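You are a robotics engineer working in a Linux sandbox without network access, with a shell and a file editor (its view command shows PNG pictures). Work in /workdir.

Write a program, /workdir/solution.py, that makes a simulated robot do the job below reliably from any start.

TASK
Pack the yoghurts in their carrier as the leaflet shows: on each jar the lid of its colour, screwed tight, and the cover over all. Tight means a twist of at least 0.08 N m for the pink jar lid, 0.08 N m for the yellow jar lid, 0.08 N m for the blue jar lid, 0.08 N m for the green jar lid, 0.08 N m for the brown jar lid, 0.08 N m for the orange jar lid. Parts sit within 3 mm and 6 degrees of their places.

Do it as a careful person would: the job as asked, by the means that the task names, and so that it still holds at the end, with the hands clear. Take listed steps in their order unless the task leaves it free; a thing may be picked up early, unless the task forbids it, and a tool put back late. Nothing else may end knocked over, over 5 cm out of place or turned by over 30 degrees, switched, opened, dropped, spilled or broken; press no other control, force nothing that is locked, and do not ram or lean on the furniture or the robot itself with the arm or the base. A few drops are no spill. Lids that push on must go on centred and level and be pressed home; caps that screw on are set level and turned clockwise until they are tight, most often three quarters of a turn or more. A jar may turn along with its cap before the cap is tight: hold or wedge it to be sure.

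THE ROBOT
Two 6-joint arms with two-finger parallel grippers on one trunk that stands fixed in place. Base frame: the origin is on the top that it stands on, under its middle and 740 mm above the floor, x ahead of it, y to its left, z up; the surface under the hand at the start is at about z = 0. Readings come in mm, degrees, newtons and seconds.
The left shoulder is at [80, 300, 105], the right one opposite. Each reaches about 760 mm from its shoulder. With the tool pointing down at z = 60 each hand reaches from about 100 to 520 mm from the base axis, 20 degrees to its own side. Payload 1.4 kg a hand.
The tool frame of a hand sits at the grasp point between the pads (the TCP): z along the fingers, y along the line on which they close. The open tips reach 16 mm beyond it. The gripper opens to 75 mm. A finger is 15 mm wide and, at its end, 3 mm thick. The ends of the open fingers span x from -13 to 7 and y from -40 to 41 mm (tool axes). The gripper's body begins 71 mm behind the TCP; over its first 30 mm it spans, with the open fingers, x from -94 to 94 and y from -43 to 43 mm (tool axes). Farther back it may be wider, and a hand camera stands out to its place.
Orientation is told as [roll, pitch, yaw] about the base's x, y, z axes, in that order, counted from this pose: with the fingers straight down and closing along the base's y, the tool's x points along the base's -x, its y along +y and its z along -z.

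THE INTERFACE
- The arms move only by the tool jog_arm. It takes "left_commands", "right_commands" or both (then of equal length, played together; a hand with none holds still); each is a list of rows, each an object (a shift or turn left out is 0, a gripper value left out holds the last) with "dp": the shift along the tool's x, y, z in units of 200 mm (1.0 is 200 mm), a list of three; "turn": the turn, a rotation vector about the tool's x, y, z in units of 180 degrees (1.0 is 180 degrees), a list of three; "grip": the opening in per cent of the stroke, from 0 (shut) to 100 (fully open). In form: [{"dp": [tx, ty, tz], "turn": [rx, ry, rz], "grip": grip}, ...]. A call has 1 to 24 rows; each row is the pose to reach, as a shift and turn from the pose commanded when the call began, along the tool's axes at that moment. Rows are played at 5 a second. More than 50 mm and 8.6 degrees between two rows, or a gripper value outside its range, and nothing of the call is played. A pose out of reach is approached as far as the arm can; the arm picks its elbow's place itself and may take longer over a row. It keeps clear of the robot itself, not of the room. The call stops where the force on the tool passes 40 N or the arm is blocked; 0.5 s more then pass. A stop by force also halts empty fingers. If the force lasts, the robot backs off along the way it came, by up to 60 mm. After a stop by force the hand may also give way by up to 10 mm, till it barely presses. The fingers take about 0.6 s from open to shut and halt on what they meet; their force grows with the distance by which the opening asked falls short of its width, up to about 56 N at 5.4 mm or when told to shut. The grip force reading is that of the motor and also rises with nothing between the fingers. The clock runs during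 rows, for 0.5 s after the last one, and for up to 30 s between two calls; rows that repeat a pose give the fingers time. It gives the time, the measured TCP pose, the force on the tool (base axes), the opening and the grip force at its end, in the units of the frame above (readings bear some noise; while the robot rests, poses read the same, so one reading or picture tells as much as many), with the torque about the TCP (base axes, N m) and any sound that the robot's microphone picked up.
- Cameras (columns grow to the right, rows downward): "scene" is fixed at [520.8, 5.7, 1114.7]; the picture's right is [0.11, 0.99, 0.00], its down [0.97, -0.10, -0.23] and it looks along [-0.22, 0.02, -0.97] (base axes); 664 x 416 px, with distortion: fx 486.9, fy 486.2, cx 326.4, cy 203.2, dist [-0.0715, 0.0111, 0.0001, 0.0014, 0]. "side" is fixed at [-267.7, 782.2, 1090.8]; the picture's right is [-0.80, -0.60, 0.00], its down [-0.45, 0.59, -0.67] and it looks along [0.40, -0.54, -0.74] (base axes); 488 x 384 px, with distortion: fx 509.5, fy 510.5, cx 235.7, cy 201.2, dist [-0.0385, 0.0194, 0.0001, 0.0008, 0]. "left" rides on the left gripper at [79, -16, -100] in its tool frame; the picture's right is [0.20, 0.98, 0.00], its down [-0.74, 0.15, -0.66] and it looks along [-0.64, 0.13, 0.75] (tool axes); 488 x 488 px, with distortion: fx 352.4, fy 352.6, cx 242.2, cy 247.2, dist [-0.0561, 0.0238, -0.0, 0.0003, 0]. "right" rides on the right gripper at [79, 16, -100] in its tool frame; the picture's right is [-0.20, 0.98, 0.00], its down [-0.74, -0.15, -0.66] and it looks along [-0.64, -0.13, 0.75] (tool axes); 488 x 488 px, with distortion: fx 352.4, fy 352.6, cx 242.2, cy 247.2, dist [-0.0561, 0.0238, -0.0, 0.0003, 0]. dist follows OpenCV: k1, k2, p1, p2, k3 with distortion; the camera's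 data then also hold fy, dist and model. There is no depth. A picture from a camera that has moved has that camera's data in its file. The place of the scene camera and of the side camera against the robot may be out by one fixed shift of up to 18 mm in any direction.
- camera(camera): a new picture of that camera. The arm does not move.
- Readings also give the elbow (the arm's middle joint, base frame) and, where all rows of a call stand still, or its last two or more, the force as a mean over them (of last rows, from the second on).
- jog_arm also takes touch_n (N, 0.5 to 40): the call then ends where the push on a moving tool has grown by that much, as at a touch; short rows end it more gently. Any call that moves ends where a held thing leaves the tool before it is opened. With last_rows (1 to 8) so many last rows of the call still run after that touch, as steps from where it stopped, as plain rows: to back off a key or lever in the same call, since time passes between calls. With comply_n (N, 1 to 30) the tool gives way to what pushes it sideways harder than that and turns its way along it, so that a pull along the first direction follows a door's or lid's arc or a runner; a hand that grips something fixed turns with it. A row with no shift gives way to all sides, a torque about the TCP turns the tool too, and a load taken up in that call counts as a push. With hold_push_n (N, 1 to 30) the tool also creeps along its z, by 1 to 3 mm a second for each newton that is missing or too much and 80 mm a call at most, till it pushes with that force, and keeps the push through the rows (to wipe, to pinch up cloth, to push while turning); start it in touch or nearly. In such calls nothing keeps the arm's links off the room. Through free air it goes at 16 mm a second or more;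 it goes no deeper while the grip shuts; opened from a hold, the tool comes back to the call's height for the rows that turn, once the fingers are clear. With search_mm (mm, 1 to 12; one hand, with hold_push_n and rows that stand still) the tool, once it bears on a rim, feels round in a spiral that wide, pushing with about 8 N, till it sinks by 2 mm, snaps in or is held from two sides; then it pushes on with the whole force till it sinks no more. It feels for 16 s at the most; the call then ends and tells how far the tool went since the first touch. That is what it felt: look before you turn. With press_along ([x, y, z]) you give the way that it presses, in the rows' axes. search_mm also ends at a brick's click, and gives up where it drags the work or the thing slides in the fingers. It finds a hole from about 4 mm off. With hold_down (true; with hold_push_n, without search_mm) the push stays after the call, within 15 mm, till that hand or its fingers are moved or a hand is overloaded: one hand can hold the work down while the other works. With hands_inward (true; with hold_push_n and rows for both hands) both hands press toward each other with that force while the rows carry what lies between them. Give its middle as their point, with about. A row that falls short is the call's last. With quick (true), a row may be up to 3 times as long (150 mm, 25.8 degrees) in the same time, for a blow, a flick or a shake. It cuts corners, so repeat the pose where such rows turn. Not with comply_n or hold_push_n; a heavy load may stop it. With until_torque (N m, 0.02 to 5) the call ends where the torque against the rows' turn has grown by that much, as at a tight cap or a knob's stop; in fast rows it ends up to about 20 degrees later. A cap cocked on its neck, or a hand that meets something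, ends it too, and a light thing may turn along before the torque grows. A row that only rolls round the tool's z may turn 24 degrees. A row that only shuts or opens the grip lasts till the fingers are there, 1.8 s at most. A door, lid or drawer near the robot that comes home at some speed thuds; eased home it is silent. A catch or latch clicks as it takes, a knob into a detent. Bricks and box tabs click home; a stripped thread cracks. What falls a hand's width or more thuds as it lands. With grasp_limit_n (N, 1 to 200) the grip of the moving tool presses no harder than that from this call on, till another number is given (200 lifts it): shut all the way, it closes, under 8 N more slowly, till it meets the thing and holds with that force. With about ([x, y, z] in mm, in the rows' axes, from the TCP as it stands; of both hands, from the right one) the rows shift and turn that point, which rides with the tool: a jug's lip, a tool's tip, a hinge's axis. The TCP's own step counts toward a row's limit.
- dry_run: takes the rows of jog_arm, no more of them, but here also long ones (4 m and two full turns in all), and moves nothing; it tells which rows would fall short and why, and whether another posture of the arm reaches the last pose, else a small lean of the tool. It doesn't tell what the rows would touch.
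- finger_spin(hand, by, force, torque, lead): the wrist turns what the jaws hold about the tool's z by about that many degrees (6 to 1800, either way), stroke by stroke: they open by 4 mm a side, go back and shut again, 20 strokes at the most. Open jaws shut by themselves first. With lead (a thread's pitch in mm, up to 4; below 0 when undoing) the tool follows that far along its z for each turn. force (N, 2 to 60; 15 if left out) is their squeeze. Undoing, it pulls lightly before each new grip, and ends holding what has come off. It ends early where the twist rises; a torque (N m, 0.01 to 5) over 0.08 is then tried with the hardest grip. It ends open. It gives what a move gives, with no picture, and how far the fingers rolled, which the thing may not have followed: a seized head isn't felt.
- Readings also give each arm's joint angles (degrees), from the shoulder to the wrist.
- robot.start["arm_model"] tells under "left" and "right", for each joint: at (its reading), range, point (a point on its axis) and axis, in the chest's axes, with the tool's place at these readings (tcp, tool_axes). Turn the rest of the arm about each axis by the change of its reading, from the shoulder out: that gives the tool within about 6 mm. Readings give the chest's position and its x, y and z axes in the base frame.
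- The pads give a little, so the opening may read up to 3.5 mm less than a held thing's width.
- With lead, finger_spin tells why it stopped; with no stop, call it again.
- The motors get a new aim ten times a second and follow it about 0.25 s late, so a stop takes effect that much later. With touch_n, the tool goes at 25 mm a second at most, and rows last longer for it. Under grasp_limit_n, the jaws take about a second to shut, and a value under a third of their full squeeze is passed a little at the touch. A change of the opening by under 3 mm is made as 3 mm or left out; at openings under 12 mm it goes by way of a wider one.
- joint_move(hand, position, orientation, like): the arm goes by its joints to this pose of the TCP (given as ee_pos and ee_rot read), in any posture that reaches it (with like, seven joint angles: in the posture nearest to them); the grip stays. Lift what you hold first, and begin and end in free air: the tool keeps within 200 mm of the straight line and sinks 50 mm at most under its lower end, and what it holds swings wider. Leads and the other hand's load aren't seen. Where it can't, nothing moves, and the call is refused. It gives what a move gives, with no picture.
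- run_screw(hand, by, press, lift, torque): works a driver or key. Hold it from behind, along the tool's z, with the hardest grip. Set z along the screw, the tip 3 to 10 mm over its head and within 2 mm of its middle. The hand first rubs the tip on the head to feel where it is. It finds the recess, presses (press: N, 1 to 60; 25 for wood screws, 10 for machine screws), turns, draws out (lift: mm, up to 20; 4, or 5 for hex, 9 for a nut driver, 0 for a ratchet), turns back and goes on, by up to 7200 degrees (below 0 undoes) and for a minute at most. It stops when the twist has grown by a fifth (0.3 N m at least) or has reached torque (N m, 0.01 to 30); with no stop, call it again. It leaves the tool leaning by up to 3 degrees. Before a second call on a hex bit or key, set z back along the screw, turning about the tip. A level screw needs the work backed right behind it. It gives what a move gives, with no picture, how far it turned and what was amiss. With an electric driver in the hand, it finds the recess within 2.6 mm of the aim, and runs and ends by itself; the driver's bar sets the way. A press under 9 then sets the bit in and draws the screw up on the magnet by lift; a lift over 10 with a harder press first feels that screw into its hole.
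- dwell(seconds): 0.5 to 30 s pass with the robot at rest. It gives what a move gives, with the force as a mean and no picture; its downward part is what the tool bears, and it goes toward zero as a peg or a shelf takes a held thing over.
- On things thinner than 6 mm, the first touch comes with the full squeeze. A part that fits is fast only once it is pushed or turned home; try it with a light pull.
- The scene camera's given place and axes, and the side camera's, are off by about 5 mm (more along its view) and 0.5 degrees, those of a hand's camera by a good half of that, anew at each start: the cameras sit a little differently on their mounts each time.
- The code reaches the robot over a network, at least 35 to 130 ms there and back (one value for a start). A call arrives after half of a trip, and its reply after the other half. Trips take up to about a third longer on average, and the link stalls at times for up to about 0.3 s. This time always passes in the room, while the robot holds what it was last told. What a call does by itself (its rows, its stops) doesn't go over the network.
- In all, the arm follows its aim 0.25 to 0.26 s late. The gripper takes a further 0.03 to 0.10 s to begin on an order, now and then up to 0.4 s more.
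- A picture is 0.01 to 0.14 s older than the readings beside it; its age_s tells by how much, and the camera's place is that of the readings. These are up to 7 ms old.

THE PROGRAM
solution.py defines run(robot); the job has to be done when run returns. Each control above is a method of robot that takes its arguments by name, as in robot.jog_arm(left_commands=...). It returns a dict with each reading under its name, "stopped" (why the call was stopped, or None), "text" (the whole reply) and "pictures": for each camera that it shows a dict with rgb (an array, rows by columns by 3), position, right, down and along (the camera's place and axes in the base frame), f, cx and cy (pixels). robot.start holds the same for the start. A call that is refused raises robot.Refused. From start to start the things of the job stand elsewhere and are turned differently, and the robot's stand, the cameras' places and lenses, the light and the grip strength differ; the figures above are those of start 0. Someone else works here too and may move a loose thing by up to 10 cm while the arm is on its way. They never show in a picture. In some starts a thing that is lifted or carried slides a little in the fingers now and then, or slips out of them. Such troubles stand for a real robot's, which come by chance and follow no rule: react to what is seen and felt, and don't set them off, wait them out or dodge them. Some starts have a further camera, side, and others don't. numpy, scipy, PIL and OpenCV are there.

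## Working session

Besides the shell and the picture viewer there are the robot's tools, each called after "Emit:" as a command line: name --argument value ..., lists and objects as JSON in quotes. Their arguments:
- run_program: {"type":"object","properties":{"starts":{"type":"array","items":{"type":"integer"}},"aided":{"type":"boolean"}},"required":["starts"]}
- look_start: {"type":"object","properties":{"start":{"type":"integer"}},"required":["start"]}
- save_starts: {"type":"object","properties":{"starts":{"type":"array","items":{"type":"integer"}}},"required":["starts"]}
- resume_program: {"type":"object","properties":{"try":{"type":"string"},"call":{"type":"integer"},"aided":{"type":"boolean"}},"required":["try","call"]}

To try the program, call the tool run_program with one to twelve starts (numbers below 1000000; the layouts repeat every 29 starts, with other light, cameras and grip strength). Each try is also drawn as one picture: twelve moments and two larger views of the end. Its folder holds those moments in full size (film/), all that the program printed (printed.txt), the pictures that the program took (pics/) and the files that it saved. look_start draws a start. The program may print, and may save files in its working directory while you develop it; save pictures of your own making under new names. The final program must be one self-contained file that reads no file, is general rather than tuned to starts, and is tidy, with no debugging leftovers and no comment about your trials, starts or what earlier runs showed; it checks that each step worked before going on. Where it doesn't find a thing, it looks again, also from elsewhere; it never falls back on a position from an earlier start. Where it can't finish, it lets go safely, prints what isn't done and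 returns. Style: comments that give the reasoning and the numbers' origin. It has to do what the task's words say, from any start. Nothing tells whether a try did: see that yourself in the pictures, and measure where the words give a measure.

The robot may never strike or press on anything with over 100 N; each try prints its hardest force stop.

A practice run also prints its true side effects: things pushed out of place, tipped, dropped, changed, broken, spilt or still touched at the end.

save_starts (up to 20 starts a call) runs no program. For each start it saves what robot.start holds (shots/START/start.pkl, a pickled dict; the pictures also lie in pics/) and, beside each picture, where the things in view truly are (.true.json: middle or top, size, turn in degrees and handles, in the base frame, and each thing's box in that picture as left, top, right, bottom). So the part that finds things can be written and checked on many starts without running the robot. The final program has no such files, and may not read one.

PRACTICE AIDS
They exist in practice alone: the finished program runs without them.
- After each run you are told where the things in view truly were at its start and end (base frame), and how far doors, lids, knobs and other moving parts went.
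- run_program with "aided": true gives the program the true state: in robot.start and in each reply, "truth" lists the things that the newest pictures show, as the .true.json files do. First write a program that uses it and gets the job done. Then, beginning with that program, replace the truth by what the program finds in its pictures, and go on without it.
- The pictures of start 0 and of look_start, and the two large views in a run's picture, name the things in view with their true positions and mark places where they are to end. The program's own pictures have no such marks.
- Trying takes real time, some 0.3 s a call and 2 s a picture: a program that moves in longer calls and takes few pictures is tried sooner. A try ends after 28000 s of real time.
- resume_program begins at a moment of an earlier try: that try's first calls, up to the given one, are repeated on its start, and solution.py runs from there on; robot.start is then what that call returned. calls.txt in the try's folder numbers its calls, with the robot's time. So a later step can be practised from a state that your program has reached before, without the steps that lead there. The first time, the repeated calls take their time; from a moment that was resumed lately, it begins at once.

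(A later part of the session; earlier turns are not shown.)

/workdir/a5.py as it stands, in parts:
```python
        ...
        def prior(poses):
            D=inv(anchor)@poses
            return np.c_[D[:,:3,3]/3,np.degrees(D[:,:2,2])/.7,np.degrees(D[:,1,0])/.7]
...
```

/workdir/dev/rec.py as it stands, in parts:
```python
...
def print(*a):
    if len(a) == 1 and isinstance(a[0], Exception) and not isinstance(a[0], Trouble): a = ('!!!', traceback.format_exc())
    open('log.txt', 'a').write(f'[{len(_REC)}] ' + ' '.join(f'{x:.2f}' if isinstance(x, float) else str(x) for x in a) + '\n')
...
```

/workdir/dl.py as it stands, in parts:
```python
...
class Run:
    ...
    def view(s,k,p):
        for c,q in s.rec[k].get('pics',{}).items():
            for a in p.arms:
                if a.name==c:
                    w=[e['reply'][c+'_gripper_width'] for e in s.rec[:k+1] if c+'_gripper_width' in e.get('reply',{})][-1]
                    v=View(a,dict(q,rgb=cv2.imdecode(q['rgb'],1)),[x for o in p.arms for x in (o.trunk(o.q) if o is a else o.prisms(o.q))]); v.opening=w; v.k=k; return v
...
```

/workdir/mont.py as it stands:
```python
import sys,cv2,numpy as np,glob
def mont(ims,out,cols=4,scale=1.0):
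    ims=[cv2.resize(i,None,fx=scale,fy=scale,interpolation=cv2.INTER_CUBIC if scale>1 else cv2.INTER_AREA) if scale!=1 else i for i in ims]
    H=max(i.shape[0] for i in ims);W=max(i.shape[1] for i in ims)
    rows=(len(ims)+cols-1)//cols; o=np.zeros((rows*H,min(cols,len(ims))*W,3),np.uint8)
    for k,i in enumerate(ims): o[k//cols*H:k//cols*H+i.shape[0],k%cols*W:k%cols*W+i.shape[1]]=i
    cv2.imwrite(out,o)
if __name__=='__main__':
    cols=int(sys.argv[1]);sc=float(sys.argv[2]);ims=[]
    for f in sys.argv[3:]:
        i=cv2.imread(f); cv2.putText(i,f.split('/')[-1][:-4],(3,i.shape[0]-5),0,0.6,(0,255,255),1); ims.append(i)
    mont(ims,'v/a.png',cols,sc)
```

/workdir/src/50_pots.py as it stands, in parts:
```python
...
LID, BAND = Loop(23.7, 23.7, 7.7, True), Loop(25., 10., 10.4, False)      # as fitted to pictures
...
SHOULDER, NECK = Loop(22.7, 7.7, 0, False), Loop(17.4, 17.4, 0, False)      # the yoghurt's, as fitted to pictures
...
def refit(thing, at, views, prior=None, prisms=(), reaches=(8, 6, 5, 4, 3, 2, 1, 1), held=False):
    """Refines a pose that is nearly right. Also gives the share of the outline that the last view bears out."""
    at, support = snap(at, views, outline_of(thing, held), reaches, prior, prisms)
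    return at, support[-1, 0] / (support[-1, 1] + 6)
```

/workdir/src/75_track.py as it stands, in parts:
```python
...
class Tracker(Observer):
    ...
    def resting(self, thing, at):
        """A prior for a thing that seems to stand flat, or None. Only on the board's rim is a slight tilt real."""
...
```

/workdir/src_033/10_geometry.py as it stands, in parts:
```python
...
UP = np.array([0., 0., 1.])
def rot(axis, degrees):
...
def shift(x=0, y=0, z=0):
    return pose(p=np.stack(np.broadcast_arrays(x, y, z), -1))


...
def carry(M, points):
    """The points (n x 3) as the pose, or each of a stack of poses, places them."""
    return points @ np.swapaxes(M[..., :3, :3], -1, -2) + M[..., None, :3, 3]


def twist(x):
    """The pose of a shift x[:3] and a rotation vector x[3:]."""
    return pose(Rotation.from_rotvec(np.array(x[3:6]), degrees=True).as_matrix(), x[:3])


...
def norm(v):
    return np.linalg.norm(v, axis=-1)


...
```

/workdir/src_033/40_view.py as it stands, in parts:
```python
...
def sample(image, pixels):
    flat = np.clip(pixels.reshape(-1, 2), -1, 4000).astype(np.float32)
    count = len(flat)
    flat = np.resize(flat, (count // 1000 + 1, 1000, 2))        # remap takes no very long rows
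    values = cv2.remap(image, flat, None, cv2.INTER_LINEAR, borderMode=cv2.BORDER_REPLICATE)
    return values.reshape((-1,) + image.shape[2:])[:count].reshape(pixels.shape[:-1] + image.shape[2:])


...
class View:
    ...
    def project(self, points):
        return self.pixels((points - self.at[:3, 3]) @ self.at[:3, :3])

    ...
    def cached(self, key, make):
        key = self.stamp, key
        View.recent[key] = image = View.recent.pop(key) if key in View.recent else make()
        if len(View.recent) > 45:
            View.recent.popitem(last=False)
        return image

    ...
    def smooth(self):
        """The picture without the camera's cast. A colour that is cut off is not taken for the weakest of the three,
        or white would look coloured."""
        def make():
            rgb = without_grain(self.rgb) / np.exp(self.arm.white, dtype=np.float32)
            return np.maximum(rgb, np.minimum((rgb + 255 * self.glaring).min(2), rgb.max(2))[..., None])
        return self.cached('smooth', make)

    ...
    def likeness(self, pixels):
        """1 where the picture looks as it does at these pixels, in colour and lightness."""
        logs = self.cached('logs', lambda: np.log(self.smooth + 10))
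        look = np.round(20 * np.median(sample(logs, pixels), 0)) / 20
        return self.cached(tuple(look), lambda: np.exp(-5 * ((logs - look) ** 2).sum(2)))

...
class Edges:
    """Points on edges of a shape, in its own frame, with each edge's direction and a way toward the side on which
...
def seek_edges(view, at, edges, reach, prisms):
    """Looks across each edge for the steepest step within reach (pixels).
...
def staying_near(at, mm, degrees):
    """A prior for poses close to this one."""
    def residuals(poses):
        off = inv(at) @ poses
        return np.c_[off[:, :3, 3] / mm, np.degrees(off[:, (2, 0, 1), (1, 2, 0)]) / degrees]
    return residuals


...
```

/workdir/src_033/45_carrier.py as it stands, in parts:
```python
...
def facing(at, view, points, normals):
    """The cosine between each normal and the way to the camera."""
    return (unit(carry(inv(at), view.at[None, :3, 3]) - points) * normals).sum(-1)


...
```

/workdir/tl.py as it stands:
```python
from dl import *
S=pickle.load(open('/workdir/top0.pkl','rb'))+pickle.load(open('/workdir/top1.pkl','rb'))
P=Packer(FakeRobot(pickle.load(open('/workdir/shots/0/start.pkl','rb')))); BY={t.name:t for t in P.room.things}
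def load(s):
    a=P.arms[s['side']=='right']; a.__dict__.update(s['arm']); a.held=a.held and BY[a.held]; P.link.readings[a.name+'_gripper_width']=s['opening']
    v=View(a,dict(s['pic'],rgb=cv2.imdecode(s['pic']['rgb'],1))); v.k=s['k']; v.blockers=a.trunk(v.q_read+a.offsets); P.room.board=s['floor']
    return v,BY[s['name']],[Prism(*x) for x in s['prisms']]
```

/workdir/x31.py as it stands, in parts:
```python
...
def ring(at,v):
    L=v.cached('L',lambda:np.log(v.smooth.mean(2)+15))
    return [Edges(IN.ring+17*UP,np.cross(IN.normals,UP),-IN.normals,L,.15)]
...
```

View /workdir/m262.png

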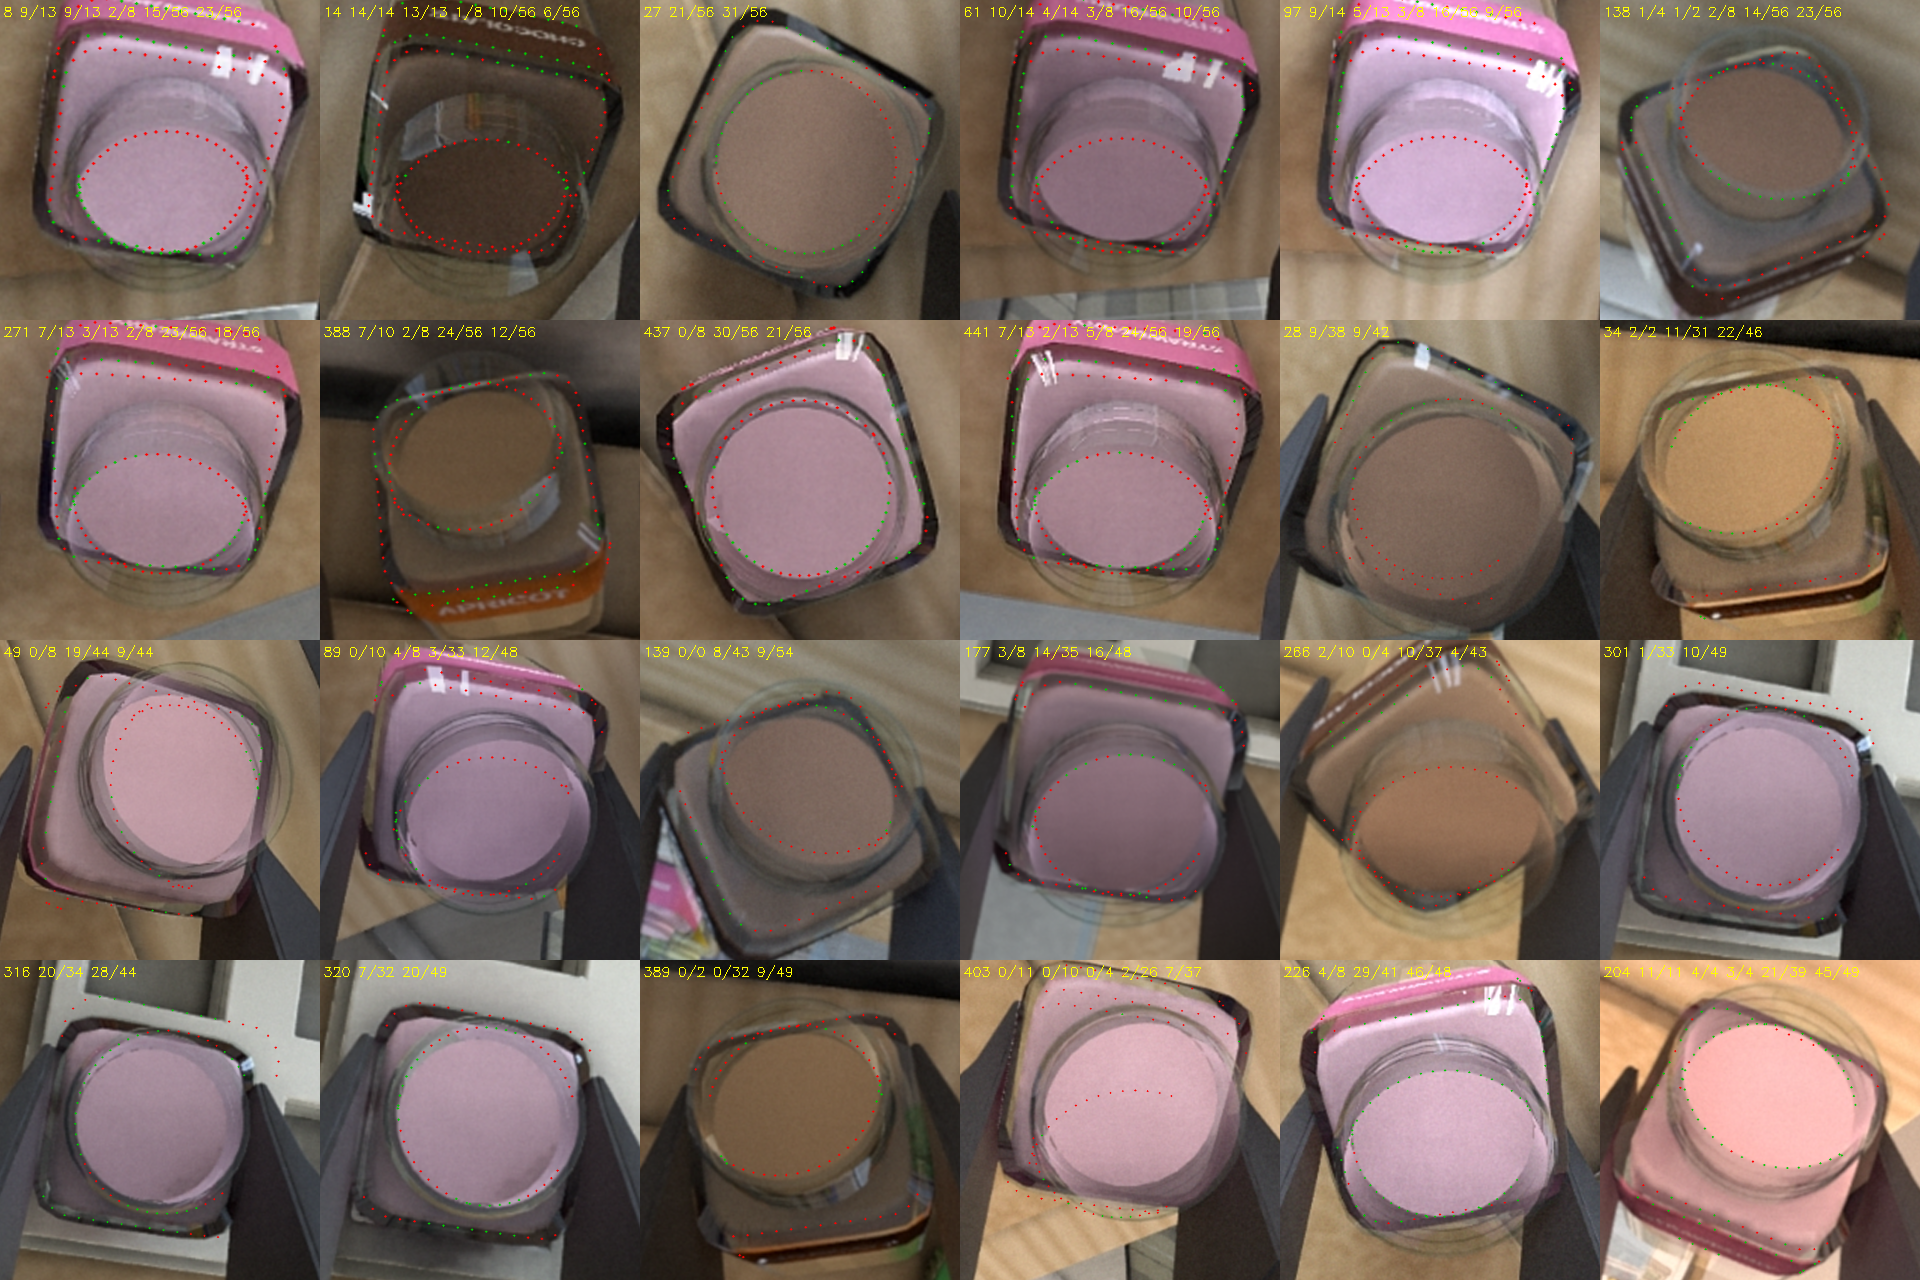

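```bash
cd /workdir && cat > x35.py <<'E'
from tl import *
import dl
def mk(kind,ws=(.7,.5),ls=(.15,.05),outer=0):
    def f(at,view):
        near=facing(at,view,NECK.ring,NECK.normals)>0
        like=view.likeness(view.project(carry(at,NECK.ring*.5+27*UP))) if 'like' in kind else None
        L=view.lightness if 'min' in kind else view.cached('L',lambda:np.log(view.smooth.mean(2)+15))
        out=[Edges(SHOULDER.ring+17*UP,np.cross(SHOULDER.normals,UP),-SHOULDER.normals,L,ls[0],ws[0])]
        if ws[1]: out.append(Edges(NECK.ring+np.outer(np.where(near,37.5,26.7),UP),np.cross(NECK.normals,UP),-NECK.normals,L if like is None else like,ls[1],ws[1],sharp=like is not None))
        if outer:
            far=facing(at,view,BAND.ring+15.6*UP,BAND.normals)<0
            out.append(Edges(BAND.ring[far]+15.6*UP,np.cross(BAND.normals[far],UP),BAND.normals[far],L,.12,outer))
        return out
    return f
V={'min':mk('min'),'mean':mk('mean'),'like':mk('mean like'),'shoulder':mk('mean',(.7,0)),'sh+outer':mk('mean',(.6,0),outer=.6),'min sh+outer':mk('min',(.6,0),outer=.6),'all':mk('mean like',(.6,.4),outer=.6)}
res={k:[] for k in V}; rnd=np.random.default_rng(0)
for i,s in enumerate(S):
    if s['held'] or s['ang']>28: continue
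    v,t,pr=load(s); t.seat=None
    if sample(v.free,v.project(s['at'][None,:3,3]))[0]<.9 or not s['tag'].endswith('take'): continue
    jig=[np.zeros(6)]+[np.r_[4*rot(2,w)[:2,0],0,0,0,rnd.normal(0,2)] for w in(0,120,240)]
    for k,f in V.items():
        dl.mouth_outline=f; prior=P.resting(t,s['at']) or staying_near(s['at'],4,2)
        pz=lambda poses:np.c_[prior(poses),(poses[:,2,3]-s['at'][2,3])/2]
        fits=[refit(t,s['at']@twist(j),[v],pz,pr) for j in jig]; P3=np.array([a[:3,3] for a,_ in fits])
        a=shift(30,10)@s['at']; res[k].append((s['ang'],min(x for _,x in fits),np.median([x for _,x in fits]),norm(P3-np.median(P3,0)).max(),abs(P3[:,2]-s['at'][2,3]).max(),refit(t,a,[v],staying_near(a,4,2),pr)[1]))
for k,r in res.items():
    r=np.array(r)
    for m in(r[:,0]<24,r[:,0]>=24): print(f'{k:13}',m.sum(),'min share>.45',(r[m,1]>.45).sum(),'median share pct',np.percentile(r[m,2],[0,10,50]),'spread',np.percentile(r[m,3],[50,90,100]),'dz',np.percentile(r[m,4],[50,90,100]),'false',r[m,5].max().round(2))
E
python3 x35.py
```

```text
min           81 min share>.45 64 median share pct [0.25 0.43 0.62] spread [0.02 0.11 5.17] dz [0.67 2.07 2.83] false 0.38
min           62 min share>.45 53 median share pct [0.36 0.42 0.7 ] spread [0.02 0.29 5.73] dz [0.96 1.5  3.42] false 0.21
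mean          81 min share>.45 67 median share pct [0.27 0.45 0.64] spread [0.02 0.24 6.69] dz [0.7  2.06 2.86] false 0.35
mean          62 min share>.45 53 median share pct [0.33 0.43 0.72] spread [0.02 0.5  1.89] dz [0.95 1.45 3.52] false 0.2
like          81 min share>.45 71 median share pct [0.29 0.46 0.64] spread [0.02 0.11 4.6 ] dz [0.73 2.01 3.09] false 0.35
like          62 min share>.45 55 median share pct [0.35 0.51 0.72] spread [0.02 0.11 2.52] dz [1.02 1.53 3.51] false 0.19
shoulder      81 min share>.45 52 median share pct [0.26 0.34 0.53] spread [0.04 2.78 9.81] dz [0.64 1.79 2.9 ] false 0.4
shoulder      62 min share>.45 51 median share pct [0.31 0.49 0.69] spread [0.03 1.46 3.94] dz [0.65 1.05 2.77] false 0.36
sh+outer      81 min share>.45 63 median share pct [0.3  0.39 0.55] spread [0.02 0.23 5.76] dz [0.73 1.81 3.67] false 0.33
sh+outer      62 min share>.45 51 median share pct [0.38 0.45 0.73] spread [0.02 1.76 3.98] dz [0.41 1.29 2.3 ] false 0.28
min sh+outer  81 min share>.45 59 median share pct [0.34 0.38 0.53] spread [0.03 0.42 7.21] dz [0.75 1.63 3.07] false 0.3
min sh+outer  62 min share>.45 51 median share pct [0.34 0.44 0.72] spread [0.02 0.96 3.88] dz [0.41 1.02 2.36] false 0.24
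all           81 min share>.45 70 median share pct [0.31 0.45 0.6 ] spread [0.02 0.09 0.31] dz [0.56 1.7  4.09] false 0.32
all           62 min share>.45 54 median share pct [0.35 0.44 0.71] spread [0.02 0.13 3.61] dz [0.35 1.1  2.75] false 0.21
```

```bash
cd /workdir && sed -n '1,14p' x35.py > x36.py && cat >> x36.py <<'E'
f=mk('mean like',(.6,.4),outer=0); M=[];N=[]
for i,s in enumerate(S):
    if s['held'] or s['ang']>24: continue
    v,t,pr=load(s); t.seat=None
    if sample(v.free,v.project(s['at'][None,:3,3]))[0]<.9 or not s['tag'].endswith('take'): continue
    dl.mouth_outline=f; at,sh=refit(t,s['at'],[v],staying_near(s['at'],3,1),pr)
    if sh<.45: continue
    k=v.focal[0]/norm(at[:3,3]+17*at[:3,2]-v.at[:3,3])
    for e,out in zip(f(at,v),(M,N)):
        pts,st,nm,good=seek_edges(v,at,e,2*k,[])
        if len(pts)<56: continue
        miss=((v.project(carry(at,pts))-st)*nm).sum(-1)/k; nr=SHOULDER.normals if out is M else NECK.normals
        out.append(np.c_[np.where(good,miss,np.nan),facing(at,v,pts,nr),np.arange(56)%14])
for A in M,N:
    A=np.concatenate(A); print('by place',[float(np.nanmedian(A[A[:,2]==j,0]).round(2)) for j in range(14)])
    for lo,hi in((-1,-.4),(-.4,-.3),(-.3,-.2),(-.2,-.1),(-.1,0),(0,.1),(.1,.2),(.2,.5)):
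        m=(A[:,1]>=lo)&(A[:,1]<hi)
        if m.any(): print('  facing',lo,hi,m.sum(),'found',np.isfinite(A[m,0]).mean().round(2),np.nanpercentile(A[m,0],[25,50,75]))
E
python3 x36.py
```

```text
by place [-0.07, 0.07, 0.13, 0.14, 0.15, 0.22, 0.12, 0.15, 0.11, -0.07, -0.55, -0.54, -0.55, -0.63]
  facing -1 -0.4 486 found 0.87 [-0.66 -0.31 -0.02]
  facing -0.4 -0.3 409 found 0.95 [-0.67 -0.27  0.02]
  facing -0.3 -0.2 894 found 0.98 [-0.24  0.1   0.45]
  facing -0.2 -0.1 460 found 0.99 [-0.61 -0.03  0.36]
  facing -0.1 0 970 found 0.99 [-0.07  0.18  0.94]
  facing 0 0.1 380 found 0.77 [-0.68 -0.2   0.16]
  facing 0.1 0.2 232 found 0.9 [-0.92 -0.26 -0.03]
  facing 0.2 0.5 257 found 1.0 [-0.75 -0.52 -0.23]
by place [-0.14, -0.11, -0.05, -0.1, -0.05, -0.12, -0.12, -0.13, -0.17, -0.1, -0.14, -0.05, -0.12, -0.15]
  facing -1 -0.4 361 found 1.0 [-0.21 -0.03  0.09]
  facing -0.4 -0.3 482 found 1.0 [-0.23 -0.1   0.01]
  facing -0.3 -0.2 693 found 0.99 [-0.26 -0.12 -0.  ]
  facing -0.2 -0.1 598 found 0.99 [-0.28 -0.1   0.25]
  facing -0.1 0 633 found 1.0 [-0.34 -0.14  0.05]
  facing 0 0.1 531 found 1.0 [-0.33 -0.09  0.1 ]
  facing 0.1 0.2 419 found 1.0 [-0.32 -0.15  0.03]
  facing 0.2 0.5 371 found 0.94 [-0.54 -0.24  0.02]
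```

```bash
cd /workdir && md5sum solution.py sol_033.py && diff -r src src_033; cat x35.py | head -120
```

```text
83aebf78eb599484c22c782ac6b269d8  solution.py
83aebf78eb599484c22c782ac6b269d8  sol_033.py
diff -r src/50_pots.py src_033/50_pots.py
89,103d88
< SHOULDER, NECK = Loop(22.7, 7.7, 0, False), Loop(17.4, 17.4, 0, False)      # the yoghurt's, as fitted to pictures
< 
< 
< def shows_mouth(thing, at, view):
<     return thing.kind == 'jar' and thing.seat is None and angle_between(view.at[:3, 3] - at[:3, 3], at[:3, 2]) < 30
< 
< 
< def mouth_outline(at, view):
<     """From over its mouth a jar shows little of its band. But the yoghurt's shoulder stands out against the label's
<     dark inside, and its top makes a disc in the neck, which the mouth cuts off on the near side."""
<     near = facing(at, view, NECK.ring, NECK.normals) > 0
<     return [Edges(loop.ring + np.outer(z, UP), np.cross(loop.normals, UP), -loop.normals, view.lightness, least, weight)
<             for loop, z, least, weight in ((SHOULDER, 17, .15, .7), (NECK, np.where(near, JAR_HALF[2], 26.7), .05, .5))]
< 
< 
275,280c260,261
< 
<     def outline(at, view):
<         parts = moved_edges(loop_outline(thing.kind, thing.colour, held), at, loop_pose(thing, pose()), view)
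<         return parts + (mouth_outline(at, view) if shows_mouth(thing, at, view) else [])
< 
<     return outline
---
>     outline = loop_outline(thing.kind, thing.colour, held)
>     return lambda at, view: moved_edges(outline, at, loop_pose(thing, pose()), view)
diff -r src/75_track.py src_033/75_track.py
106c106
<             shown, coloured = colour_at(grip, SIDES) + 300 * shows_mouth(thing, at, view)
---
>             shown, coloured = colour_at(grip, SIDES)
from tl import *
import dl
def mk(kind,ws=(.7,.5),ls=(.15,.05),outer=0):
    def f(at,view):
        near=facing(at,view,NECK.ring,NECK.normals)>0
        like=view.likeness(view.project(carry(at,NECK.ring*.5+27*UP))) if 'like' in kind else None
        L=view.lightness if 'min' in kind else view.cached('L',lambda:np.log(view.smooth.mean(2)+15))
        out=[Edges(SHOULDER.ring+17*UP,np.cross(SHOULDER.normals,UP),-SHOULDER.normals,L,ls[0],ws[0])]
        if ws[1]: out.append(Edges(NECK.ring+np.outer(np.where(near,37.5,26.7),UP),np.cross(NECK.normals,UP),-NECK.normals,L if like is None else like,ls[1],ws[1],sharp=like is not None))
        if outer:
            far=facing(at,view,BAND.ring+15.6*UP,BAND.normals)<0
            out.append(Edges(BAND.ring[far]+15.6*UP,np.cross(BAND.normals[far],UP),BAND.normals[far],L,.12,outer))
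        return out
    return f
V={'min':mk('min'),'mean':mk('mean'),'like':mk('mean like'),'shoulder':mk('mean',(.7,0)),'sh+outer':mk('mean',(.6,0),outer=.6),'min sh+outer':mk('min',(.6,0),outer=.6),'all':mk('mean like',(.6,.4),outer=.6)}
res={k:[] for k in V}; rnd=np.random.default_rng(0)
for i,s in enumerate(S):
    if s['held'] or s['ang']>28: continue
    v,t,pr=load(s); t.seat=None
    if sample(v.free,v.project(s['at'][None,:3,3]))[0]<.9 or not s['tag'].endswith('take'): continue
    jig=[np.zeros(6)]+[np.r_[4*rot(2,w)[:2,0],0,0,0,rnd.normal(0,2)] for w in(0,120,240)]
    for k,f in V.items():
        dl.mouth_outline=f; prior=P.resting(t,s['at']) or staying_near(s['at'],4,2)
        pz=lambda poses:np.c_[prior(poses),(poses[:,2,3]-s['at'][2,3])/2]
        fits=[refit(t,s['at']@twist(j),[v],pz,pr) for j in jig]; P3=np.array([a[:3,3] for a,_ in fits])
        a=shift(30,10)@s['at']; res[k].append((s['ang'],min(x for _,x in fits),np.median([x for _,x in fits]),norm(P3-np.median(P3,0)).max(),abs(P3[:,2]-s['at'][2,3]).max(),refit(t,a,[v],staying_near(a,4,2),pr)[1]))
for k,r in res.items():
    r=np.array(r)
    for m in(r[:,0]<24,r[:,0]>=24): print(f'{k:13}',m.sum(),'min share>.45',(r[m,1]>.45).sum(),'median share pct',np.percentile(r[m,2],[0,10,50]),'spread',np.percentile(r[m,3],[50,90,100]),'dz',np.percentile(r[m,4],[50,90,100]),'false',r[m,5].max().round(2))
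```

```bash
cd /workdir && cat src/50_pots.py
```

```text
# ---------------------------------------------------------------- seeing lids and jars
# A lid is seen by its colour. The glass of a jar hardly shows, so a jar is seen by its label band. Both are a loop
# round their z axis, the lid's closed by two faces.

BAND_Z = 5.2                                    # the band's middle lies this far above the jar's


def matt(cosine):
    """1 where a lid's flat face shows its colour, 0 where it is seen at such a slant that it only gleams."""
    return np.clip((abs(cosine) - .25) / .15, 0, 1)


class Loop:
    def __init__(self, half, corner, half_height, closed):
        self.half_height = half_height
        flat, arc = 2 * (half - corner), np.pi / 2 * corner
        quarter, gone = combinations(range(4), (np.arange(14) + .5) / 14 * (flat + arc))
        self.normals = rot(2, 90 * quarter + np.degrees(np.maximum(gone - flat, 0) / corner))[..., 0]
        sides = rot(2, 90 * quarter)
        self.ring = flat / 2 * sides[..., 0] + (np.minimum(gone, flat) - flat / 2)[:, None] * sides[..., 1]
        self.ring += corner * self.normals
        # The skin: points, and their normals made as long as the area that each stands for. The rows miss the text.
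        area = (flat + arc) / 7 * half_height / 2
        skin = [(self.ring[k % 2::2] + z * half_height * UP, area * self.normals[k % 2::2])
                for k, z in enumerate((-.8, -.4, .4, .8))]
        for end in (UP, -UP) if closed else ():
            skin.append((half * sunflower(50) + half_height * end, np.tile(np.pi * half ** 2 / 50 * end, (50, 1))))
        self.points, self.areas = (np.concatenate(part) for part in zip(*skin))

    def overlap(self, poses, view, colour):
        """For each pose the area (mm2) that would show in the view, and how much of that has the colour."""
        way = unit(carry(inv(poses), view.at[None, :3, 3]) - self.points)
        pixels = view.project(carry(poses, self.points))
        shown = np.maximum((way * self.areas).sum(-1), 0) * sample(view.free, pixels)
        shown *= np.where(self.areas[:, 2] == 0, 1, matt(way[..., 2]))
        return shown.sum(-1), (shown * sample(view.colour(colour), pixels)).sum(-1)

    def rim(self, end, at, view, least):
        """The part of the upper (end 1) or lower rim where the side faces the camera."""
        ring = self.ring + end * self.half_height * UP
        keep = facing(at, view, ring, self.normals) > least
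        return ring[keep], np.cross(self.normals[keep], UP), np.tile(-end * UP, (keep.sum(), 1))

    def flanks(self, at, view):
        """The two lines at which the side turns away from the camera."""
        side = facing(at, view, self.ring, self.normals)
        k = np.flatnonzero((side > 0) != (np.roll(side, 1) > 0))
        k = np.repeat(k - (abs(side[k - 1]) < abs(side[k])), 4)
        heights = np.resize([-.75, -.45, .45, .75], len(k)) * self.half_height
        return self.ring[k] + np.outer(heights, UP), np.tile(UP, (len(k), 1)), -self.normals[k]


def sunflower(count):
    """Points spread evenly over the unit disc."""
    k = np.arange(count) + .5
    return rot(2, 137.5 * k)[..., 0] * np.sqrt(k / count)[:, None]


LID, BAND = Loop(23.7, 23.7, 7.7, True), Loop(25., 10., 10.4, False)      # as fitted to pictures
LOOPS = {'lid': LID, 'jar': BAND}
SIDES = {'lid': Loop(23.75, 23.75, 7.9, False), 'jar': BAND}                # for held things; a lid's face may gleam


def loop_outline(kind, colour, held=False):
    def band(at, view):
        return [Edges(*part, view.colour(colour), .06, sharp=True)
                for part in (BAND.rim(1, at, view, .2), BAND.rim(-1, at, view, .2), BAND.flanks(at, view))]

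    def lid(at, view):
        """The ribbed side mirrors what is round it, so it is the flat face that counts most. Close by, in the hand,
        the flanks tell the distance."""
        loop, cosine = (SIDES if held else LOOPS)['lid'], facing(at, view, np.zeros(3), UP)[0]
        end, image = np.copysign(1, cosine), view.colour(colour)
        ring = loop.ring + end * loop.half_height * UP
        far = facing(at, view, ring, loop.normals) <= .1
        face = image if matt(cosine) > .7 else view.free
        if held:
            face = view.likeness(view.project(carry(at, ring * (.4, .4, 1))))
        return [Edges(ring[far], np.cross(loop.normals[far], UP), -loop.normals[far], face, .06, sharp=True),
                Edges(*loop.rim(end, at, view, .1), image, .06, sharp=True),
                Edges(*loop.rim(-end, at, view, .1), image, .06, .5, sharp=True),
                Edges(*loop.flanks(at, view), image, .06, .7 if held else .5, sharp=not held)]

    return lid if kind == 'lid' else band


SHOULDER, NECK = Loop(22.7, 7.7, 0, False), Loop(17.4, 17.4, 0, False)      # the yoghurt's, as fitted to pictures


def shows_mouth(thing, at, view):
    return thing.kind == 'jar' and thing.seat is None and angle_between(view.at[:3, 3] - at[:3, 3], at[:3, 2]) < 30


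def mouth_outline(at, view):
    """From over its mouth a jar shows little of its band. But the yoghurt's shoulder stands out against the label's
    dark inside, and its top makes a disc in the neck, which the mouth cuts off on the near side."""
    near = facing(at, view, NECK.ring, NECK.normals) > 0
    return [Edges(loop.ring + np.outer(z, UP), np.cross(loop.normals, UP), -loop.normals, view.lightness, least, weight)
            for loop, z, least, weight in ((SHOULDER, 17, .15, .7), (NECK, np.where(near, JAR_HALF[2], 26.7), .05, .5))]


def colour_round(places, view, colour):
    """The area (mm2) of this colour that shows within 42 mm of each place, and the share of that disc in sight."""
    way = unit(places - view.at[:3, 3])
    across = unit(np.cross(way, view.at[:3, 0]))
    disc = 42 * sunflower(160)[:, :2] @ np.stack([across, np.cross(way, across)], 1)
    pixels = view.project(places[:, None] + disc)
    free = sample(view.free, pixels)
    return np.pi * 42 ** 2 * (free * sample(view.colour(colour), pixels)).mean(1), free.mean(1)


def patches(view, colour):
    """The rays through the middles of the patches of a colour that are large enough for a lid or a band."""
    mask = cv2.morphologyEx((view.colour(colour) * view.free > .5).astype(np.uint8), cv2.MORPH_OPEN, np.ones((3, 3)))
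    _, _, stats, middles = cv2.connectedComponentsWithStats(mask)
    if len(middles) < 2:
        return np.zeros((0, 3))
    distance = norm(view.on_level(middles[1:], 30) - view.at[:3, 3])
    large = (stats[1:, cv2.CC_STAT_AREA] * (distance / view.focal[0]) ** 2 > 130) & (distance < 650)
    return unit(view.rays(middles[1:]))[large]


def sharpness(view, places):
    return np.minimum(1, 300 / norm(places - view.at[:3, 3])) ** 2


def colour_places(views, colour, room, known):
    """Yields places on the table where the views show this colour, the most agreed on first.

    Each patch is put at the height at which most other views have a patch too. That weeds out the leaflets'
    pictures. Patches in line with a yielded place, or with one of the known things (which may grow), are spent."""
    found = [(k, ray) for k, view in enumerate(views) for ray in patches(view, colour) if ray[2] < -.2]
    if not found:
        return
    owner, rays = (np.array(part) for part in zip(*found))
    eyes, z = np.array([views[k].at[:3, 3] for k in owner]), np.arange(10., 200, 10)
    places = eyes[:, None] + rays[:, None] * ((z - eyes[:, 2:]) / rays[:, 2:])[..., None]
    votes = np.tile(-abs(z - 35) / 400, (len(rays), 1))
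    for k, view in enumerate(views):
        off_ray = norm(np.cross(places[:, :, None] - view.at[:3, 3], rays[owner == k])).min(-1, initial=1e3)
        hit = np.exp(-.5 * (off_ray / 14) ** 2)
        votes += sharpness(view, places[:, 3:4]) * (hit - .3 * (1 - hit) * sample(view.free, view.project(places)))
    places, votes = places[np.arange(len(rays)), votes.argmax(1)], votes.max(1)
    votes[~room.on_table(places) | (places[:, 2] > 115)] = 0
    for _ in range(5):
        for thing in known():
            votes[norm(np.cross(thing.at[:3, 3] - eyes, rays)) < 38] = 0
        if votes.max() <= .1:
            return
        place = places[np.argmax(votes)]
        yield place
        votes[norm(np.cross(place - eyes, rays)) < 28] = 0


def agreement(kind, colour, at, views):
    """How well a loop at this pose and the colour near it cover each other, from 0 to 1, and the area (mm2) that
    this rests on."""
    both = either = 0
    for view in views:
        shown, coloured = LOOPS[kind].overlap(at, view, colour)
        weight = sharpness(view, at[:3, 3])
        both += 2 * weight * coloured
        either += weight * (shown + colour_round(at[None, :3, 3], view, colour)[0][0])
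    return both / max(either, 1), either / 2


def search_loop(kind, colour, place, views):
    """The loop's pose near a place, by breeding poses: those that cover most colour and least else live on."""
    random = np.random.default_rng(0)

    def jiggled(poses, mm, degrees):
        turns = Rotation.from_rotvec(random.normal(0, degrees, (len(poses), 3)), degrees=True).as_matrix()
        return poses @ pose(turns, random.normal(0, mm, (len(poses), 3)))

    poses = np.r_[jiggled(np.tile(pose(p=place), (150, 1, 1)), 7, 10) @ turn(2, random.uniform(0, 90, 150)),
                  jiggled(np.tile(pose(p=place), (450 if kind == 'jar' else 50, 1, 1)), 7, 90)]
    for size in 1, .8, .6, .5, .4, .3, .2, .15:
        gain = 0
        for view in views:
            shown, coloured = LOOPS[kind].overlap(poses, view, colour)
            nearer = norm(place - view.at[:3, 3]) / norm(poses[:, :3, 3] - view.at[:3, 3])
            gain += sharpness(view, place) * nearer ** 2 * (coloured - .5 * shown)
        best = poses[np.argsort(-gain)[:int(6 + 24 * size)]]
        poses = np.r_[best, jiggled(np.resize(best, (180, 4, 4)), 5 * size, 14 * size)]
    return best[0]


def best_views(views, place, colour, count=6):
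    """The views that show a place best, the very best last."""
    worth = []
    for view in views:
        area, share = colour_round(place[None], view, colour)
        worth.append(share[0] ** 2 * np.clip(area[0] / 600, .2, 1) * (300 / norm(place - view.at[:3, 3])) ** 2)
    return [views[k] for k in np.argsort(worth)[-count:] if worth[k] > .03]


def printed(word):
    """A word as a label has it: bold and 31 mm wide, at 4 pixels to the mm."""
    page = cv2.putText(np.zeros((300, 1200), np.uint8), word, (20, 200), cv2.FONT_HERSHEY_SIMPLEX, 4, 255, 18)
    x, y, width, height = cv2.boundingRect(page)
    ink = cv2.resize(page[y:y + height, x:x + width], (124, 124 * height // width), interpolation=cv2.INTER_AREA)
    return cv2.GaussianBlur(np.pad(ink, 3).astype(np.float32), (0, 0), 1.2)


# What each of a band's four faces says: in white, and on yellow in black.
WORDS = {'pink': printed('STRAWBERRY'), 'yellow': -printed('LEMON'), 'blue': printed('BLUEBERRY'),
         'green': printed('GOOSEBERRY'), 'brown': printed('CHOCOLATE'), 'orange': printed('APRICOT')}


def mouth_up(colour, band, views):
    """How much better the label's word matches if the jar's mouth lies along the band's +z than along its -z.

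    A legible word matches by 0.6 to 0.85, and by 0.1 to 0.4 less when it is turned over."""
    across, up = np.meshgrid(np.arange(-80, 81) / 4, np.arange(28, -29, -1) / 4)
    points, evidence = np.stack([np.zeros_like(up), across, up], -1), 0
    for view, face in itertools.product(views, band @ turn(2, np.arange(0, 360, 90)) @ shift(25)):
        if facing(face, view, np.zeros(3), np.array([1, 0, 0]))[0] > .3:
            label = sample(view.rgb.astype(np.float32), view.project(carry(face, points))).mean(2)
            upright, turned = (cv2.matchTemplate(image, WORDS[colour], cv2.TM_CCOEFF_NORMED).max()
                               for image in (label, cv2.flip(label, -1)))
            evidence += (upright - turned) * (max(upright, turned) > .5)
    return evidence


def fit_lid(colour, guess, views):
    """An outline alone leaves a lid's tilt open, so the fit starts from several and the best supported one wins."""
    place = pose(p=guess[:3, 3])
    starts = [place, guess] + [place @ turn(2, way) @ turn(0, 22) for way in range(0, 360, 60)]
    fits = [snap(at, views, loop_outline('lid', colour), (4, 3, 2, 1, 1)) for at in starts]
    at, support = max(fits, key=lambda fit: 2 * fit[1][:, 0].sum() - fit[1][:, 1].sum())
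    return (at if at[2, 2] > 0 else at @ turn(0, 180)), support


def fit_jar(colour, band, views):
    """The jar's pose from a guess at its band's, with the mouth taken to be the higher end."""
    band, support = snap(band, views, loop_outline('jar', colour), (4, 3, 2, 1, 1))
    at = band @ shift(z=-BAND_Z)
    return (at if at[2, 2] > 0 else upended(at)), support


def upended(at):
    """The other pose of a jar that has its band in the same place."""
    return at @ shift(z=2 * BAND_Z) @ turn(0, 180)


def loop_pose(thing, at):
    return at @ shift(z=BAND_Z) if thing.kind == 'jar' else at


def merit(thing, at, support, views):
    """From 0 to 1; true fits reach 0.4 to 0.9, and a lid's shape on a jar or a jar's on a lid mostly under 0.3."""
    cover, area = agreement(thing.kind, thing.colour, loop_pose(thing, at), views)
    on_steps, seen = support.sum(0)
    return cover * on_steps / (seen + 15) * area / (area + 150) * (-5 < at[2, 3] < 140)


def find_pot(thing, place, views):
    """The merit and the pose of a lid or jar near a place. Where glare misleads the search, its last pose helps."""
    chosen, fits = best_views(views, place, thing.colour), [(0, None)]
    guesses = [search_loop(thing.kind, thing.colour, place, chosen)] if chosen else []
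    for guess in guesses + ([] if thing.at is None else [loop_pose(thing, thing.at)]):
        chosen = best_views(views, guess[:3, 3], thing.colour)
        if agreement(thing.kind, thing.colour, guess, chosen)[0] >= .45:
            at, support = (fit_lid if thing.kind == 'lid' else fit_jar)(thing.colour, guess, chosen)
            fits.append((merit(thing, at, support, chosen), at))
    return max(fits, key=lambda fit: fit[0])


def outline_of(thing, held=False):
    """The outline of a lid, a jar or the cover, in the thing's own frame."""
    if thing.kind == 'cover':
        return cover_outline

    def outline(at, view):
        parts = moved_edges(loop_outline(thing.kind, thing.colour, held), at, loop_pose(thing, pose()), view)
        return parts + (mouth_outline(at, view) if shows_mouth(thing, at, view) else [])

    return outline


def moved_edges(outline, at, within, view):
    """The edges of a shape that sits within another one."""
    parts = outline(at @ within, view)
    for edges in parts:
        edges.points = carry(within, edges.points)
        edges.along, edges.inward = edges.along @ within[:3, :3].T, edges.inward @ within[:3, :3].T
    return parts


def refit(thing, at, views, prior=None, prisms=(), reaches=(8, 6, 5, 4, 3, 2, 1, 1), held=False):
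    """Refines a pose that is nearly right. Also gives the share of the outline that the last view bears out."""
    at, support = snap(at, views, outline_of(thing, held), reaches, prior, prisms)
    return at, support[-1, 0] / (support[-1, 1] + 6)
```

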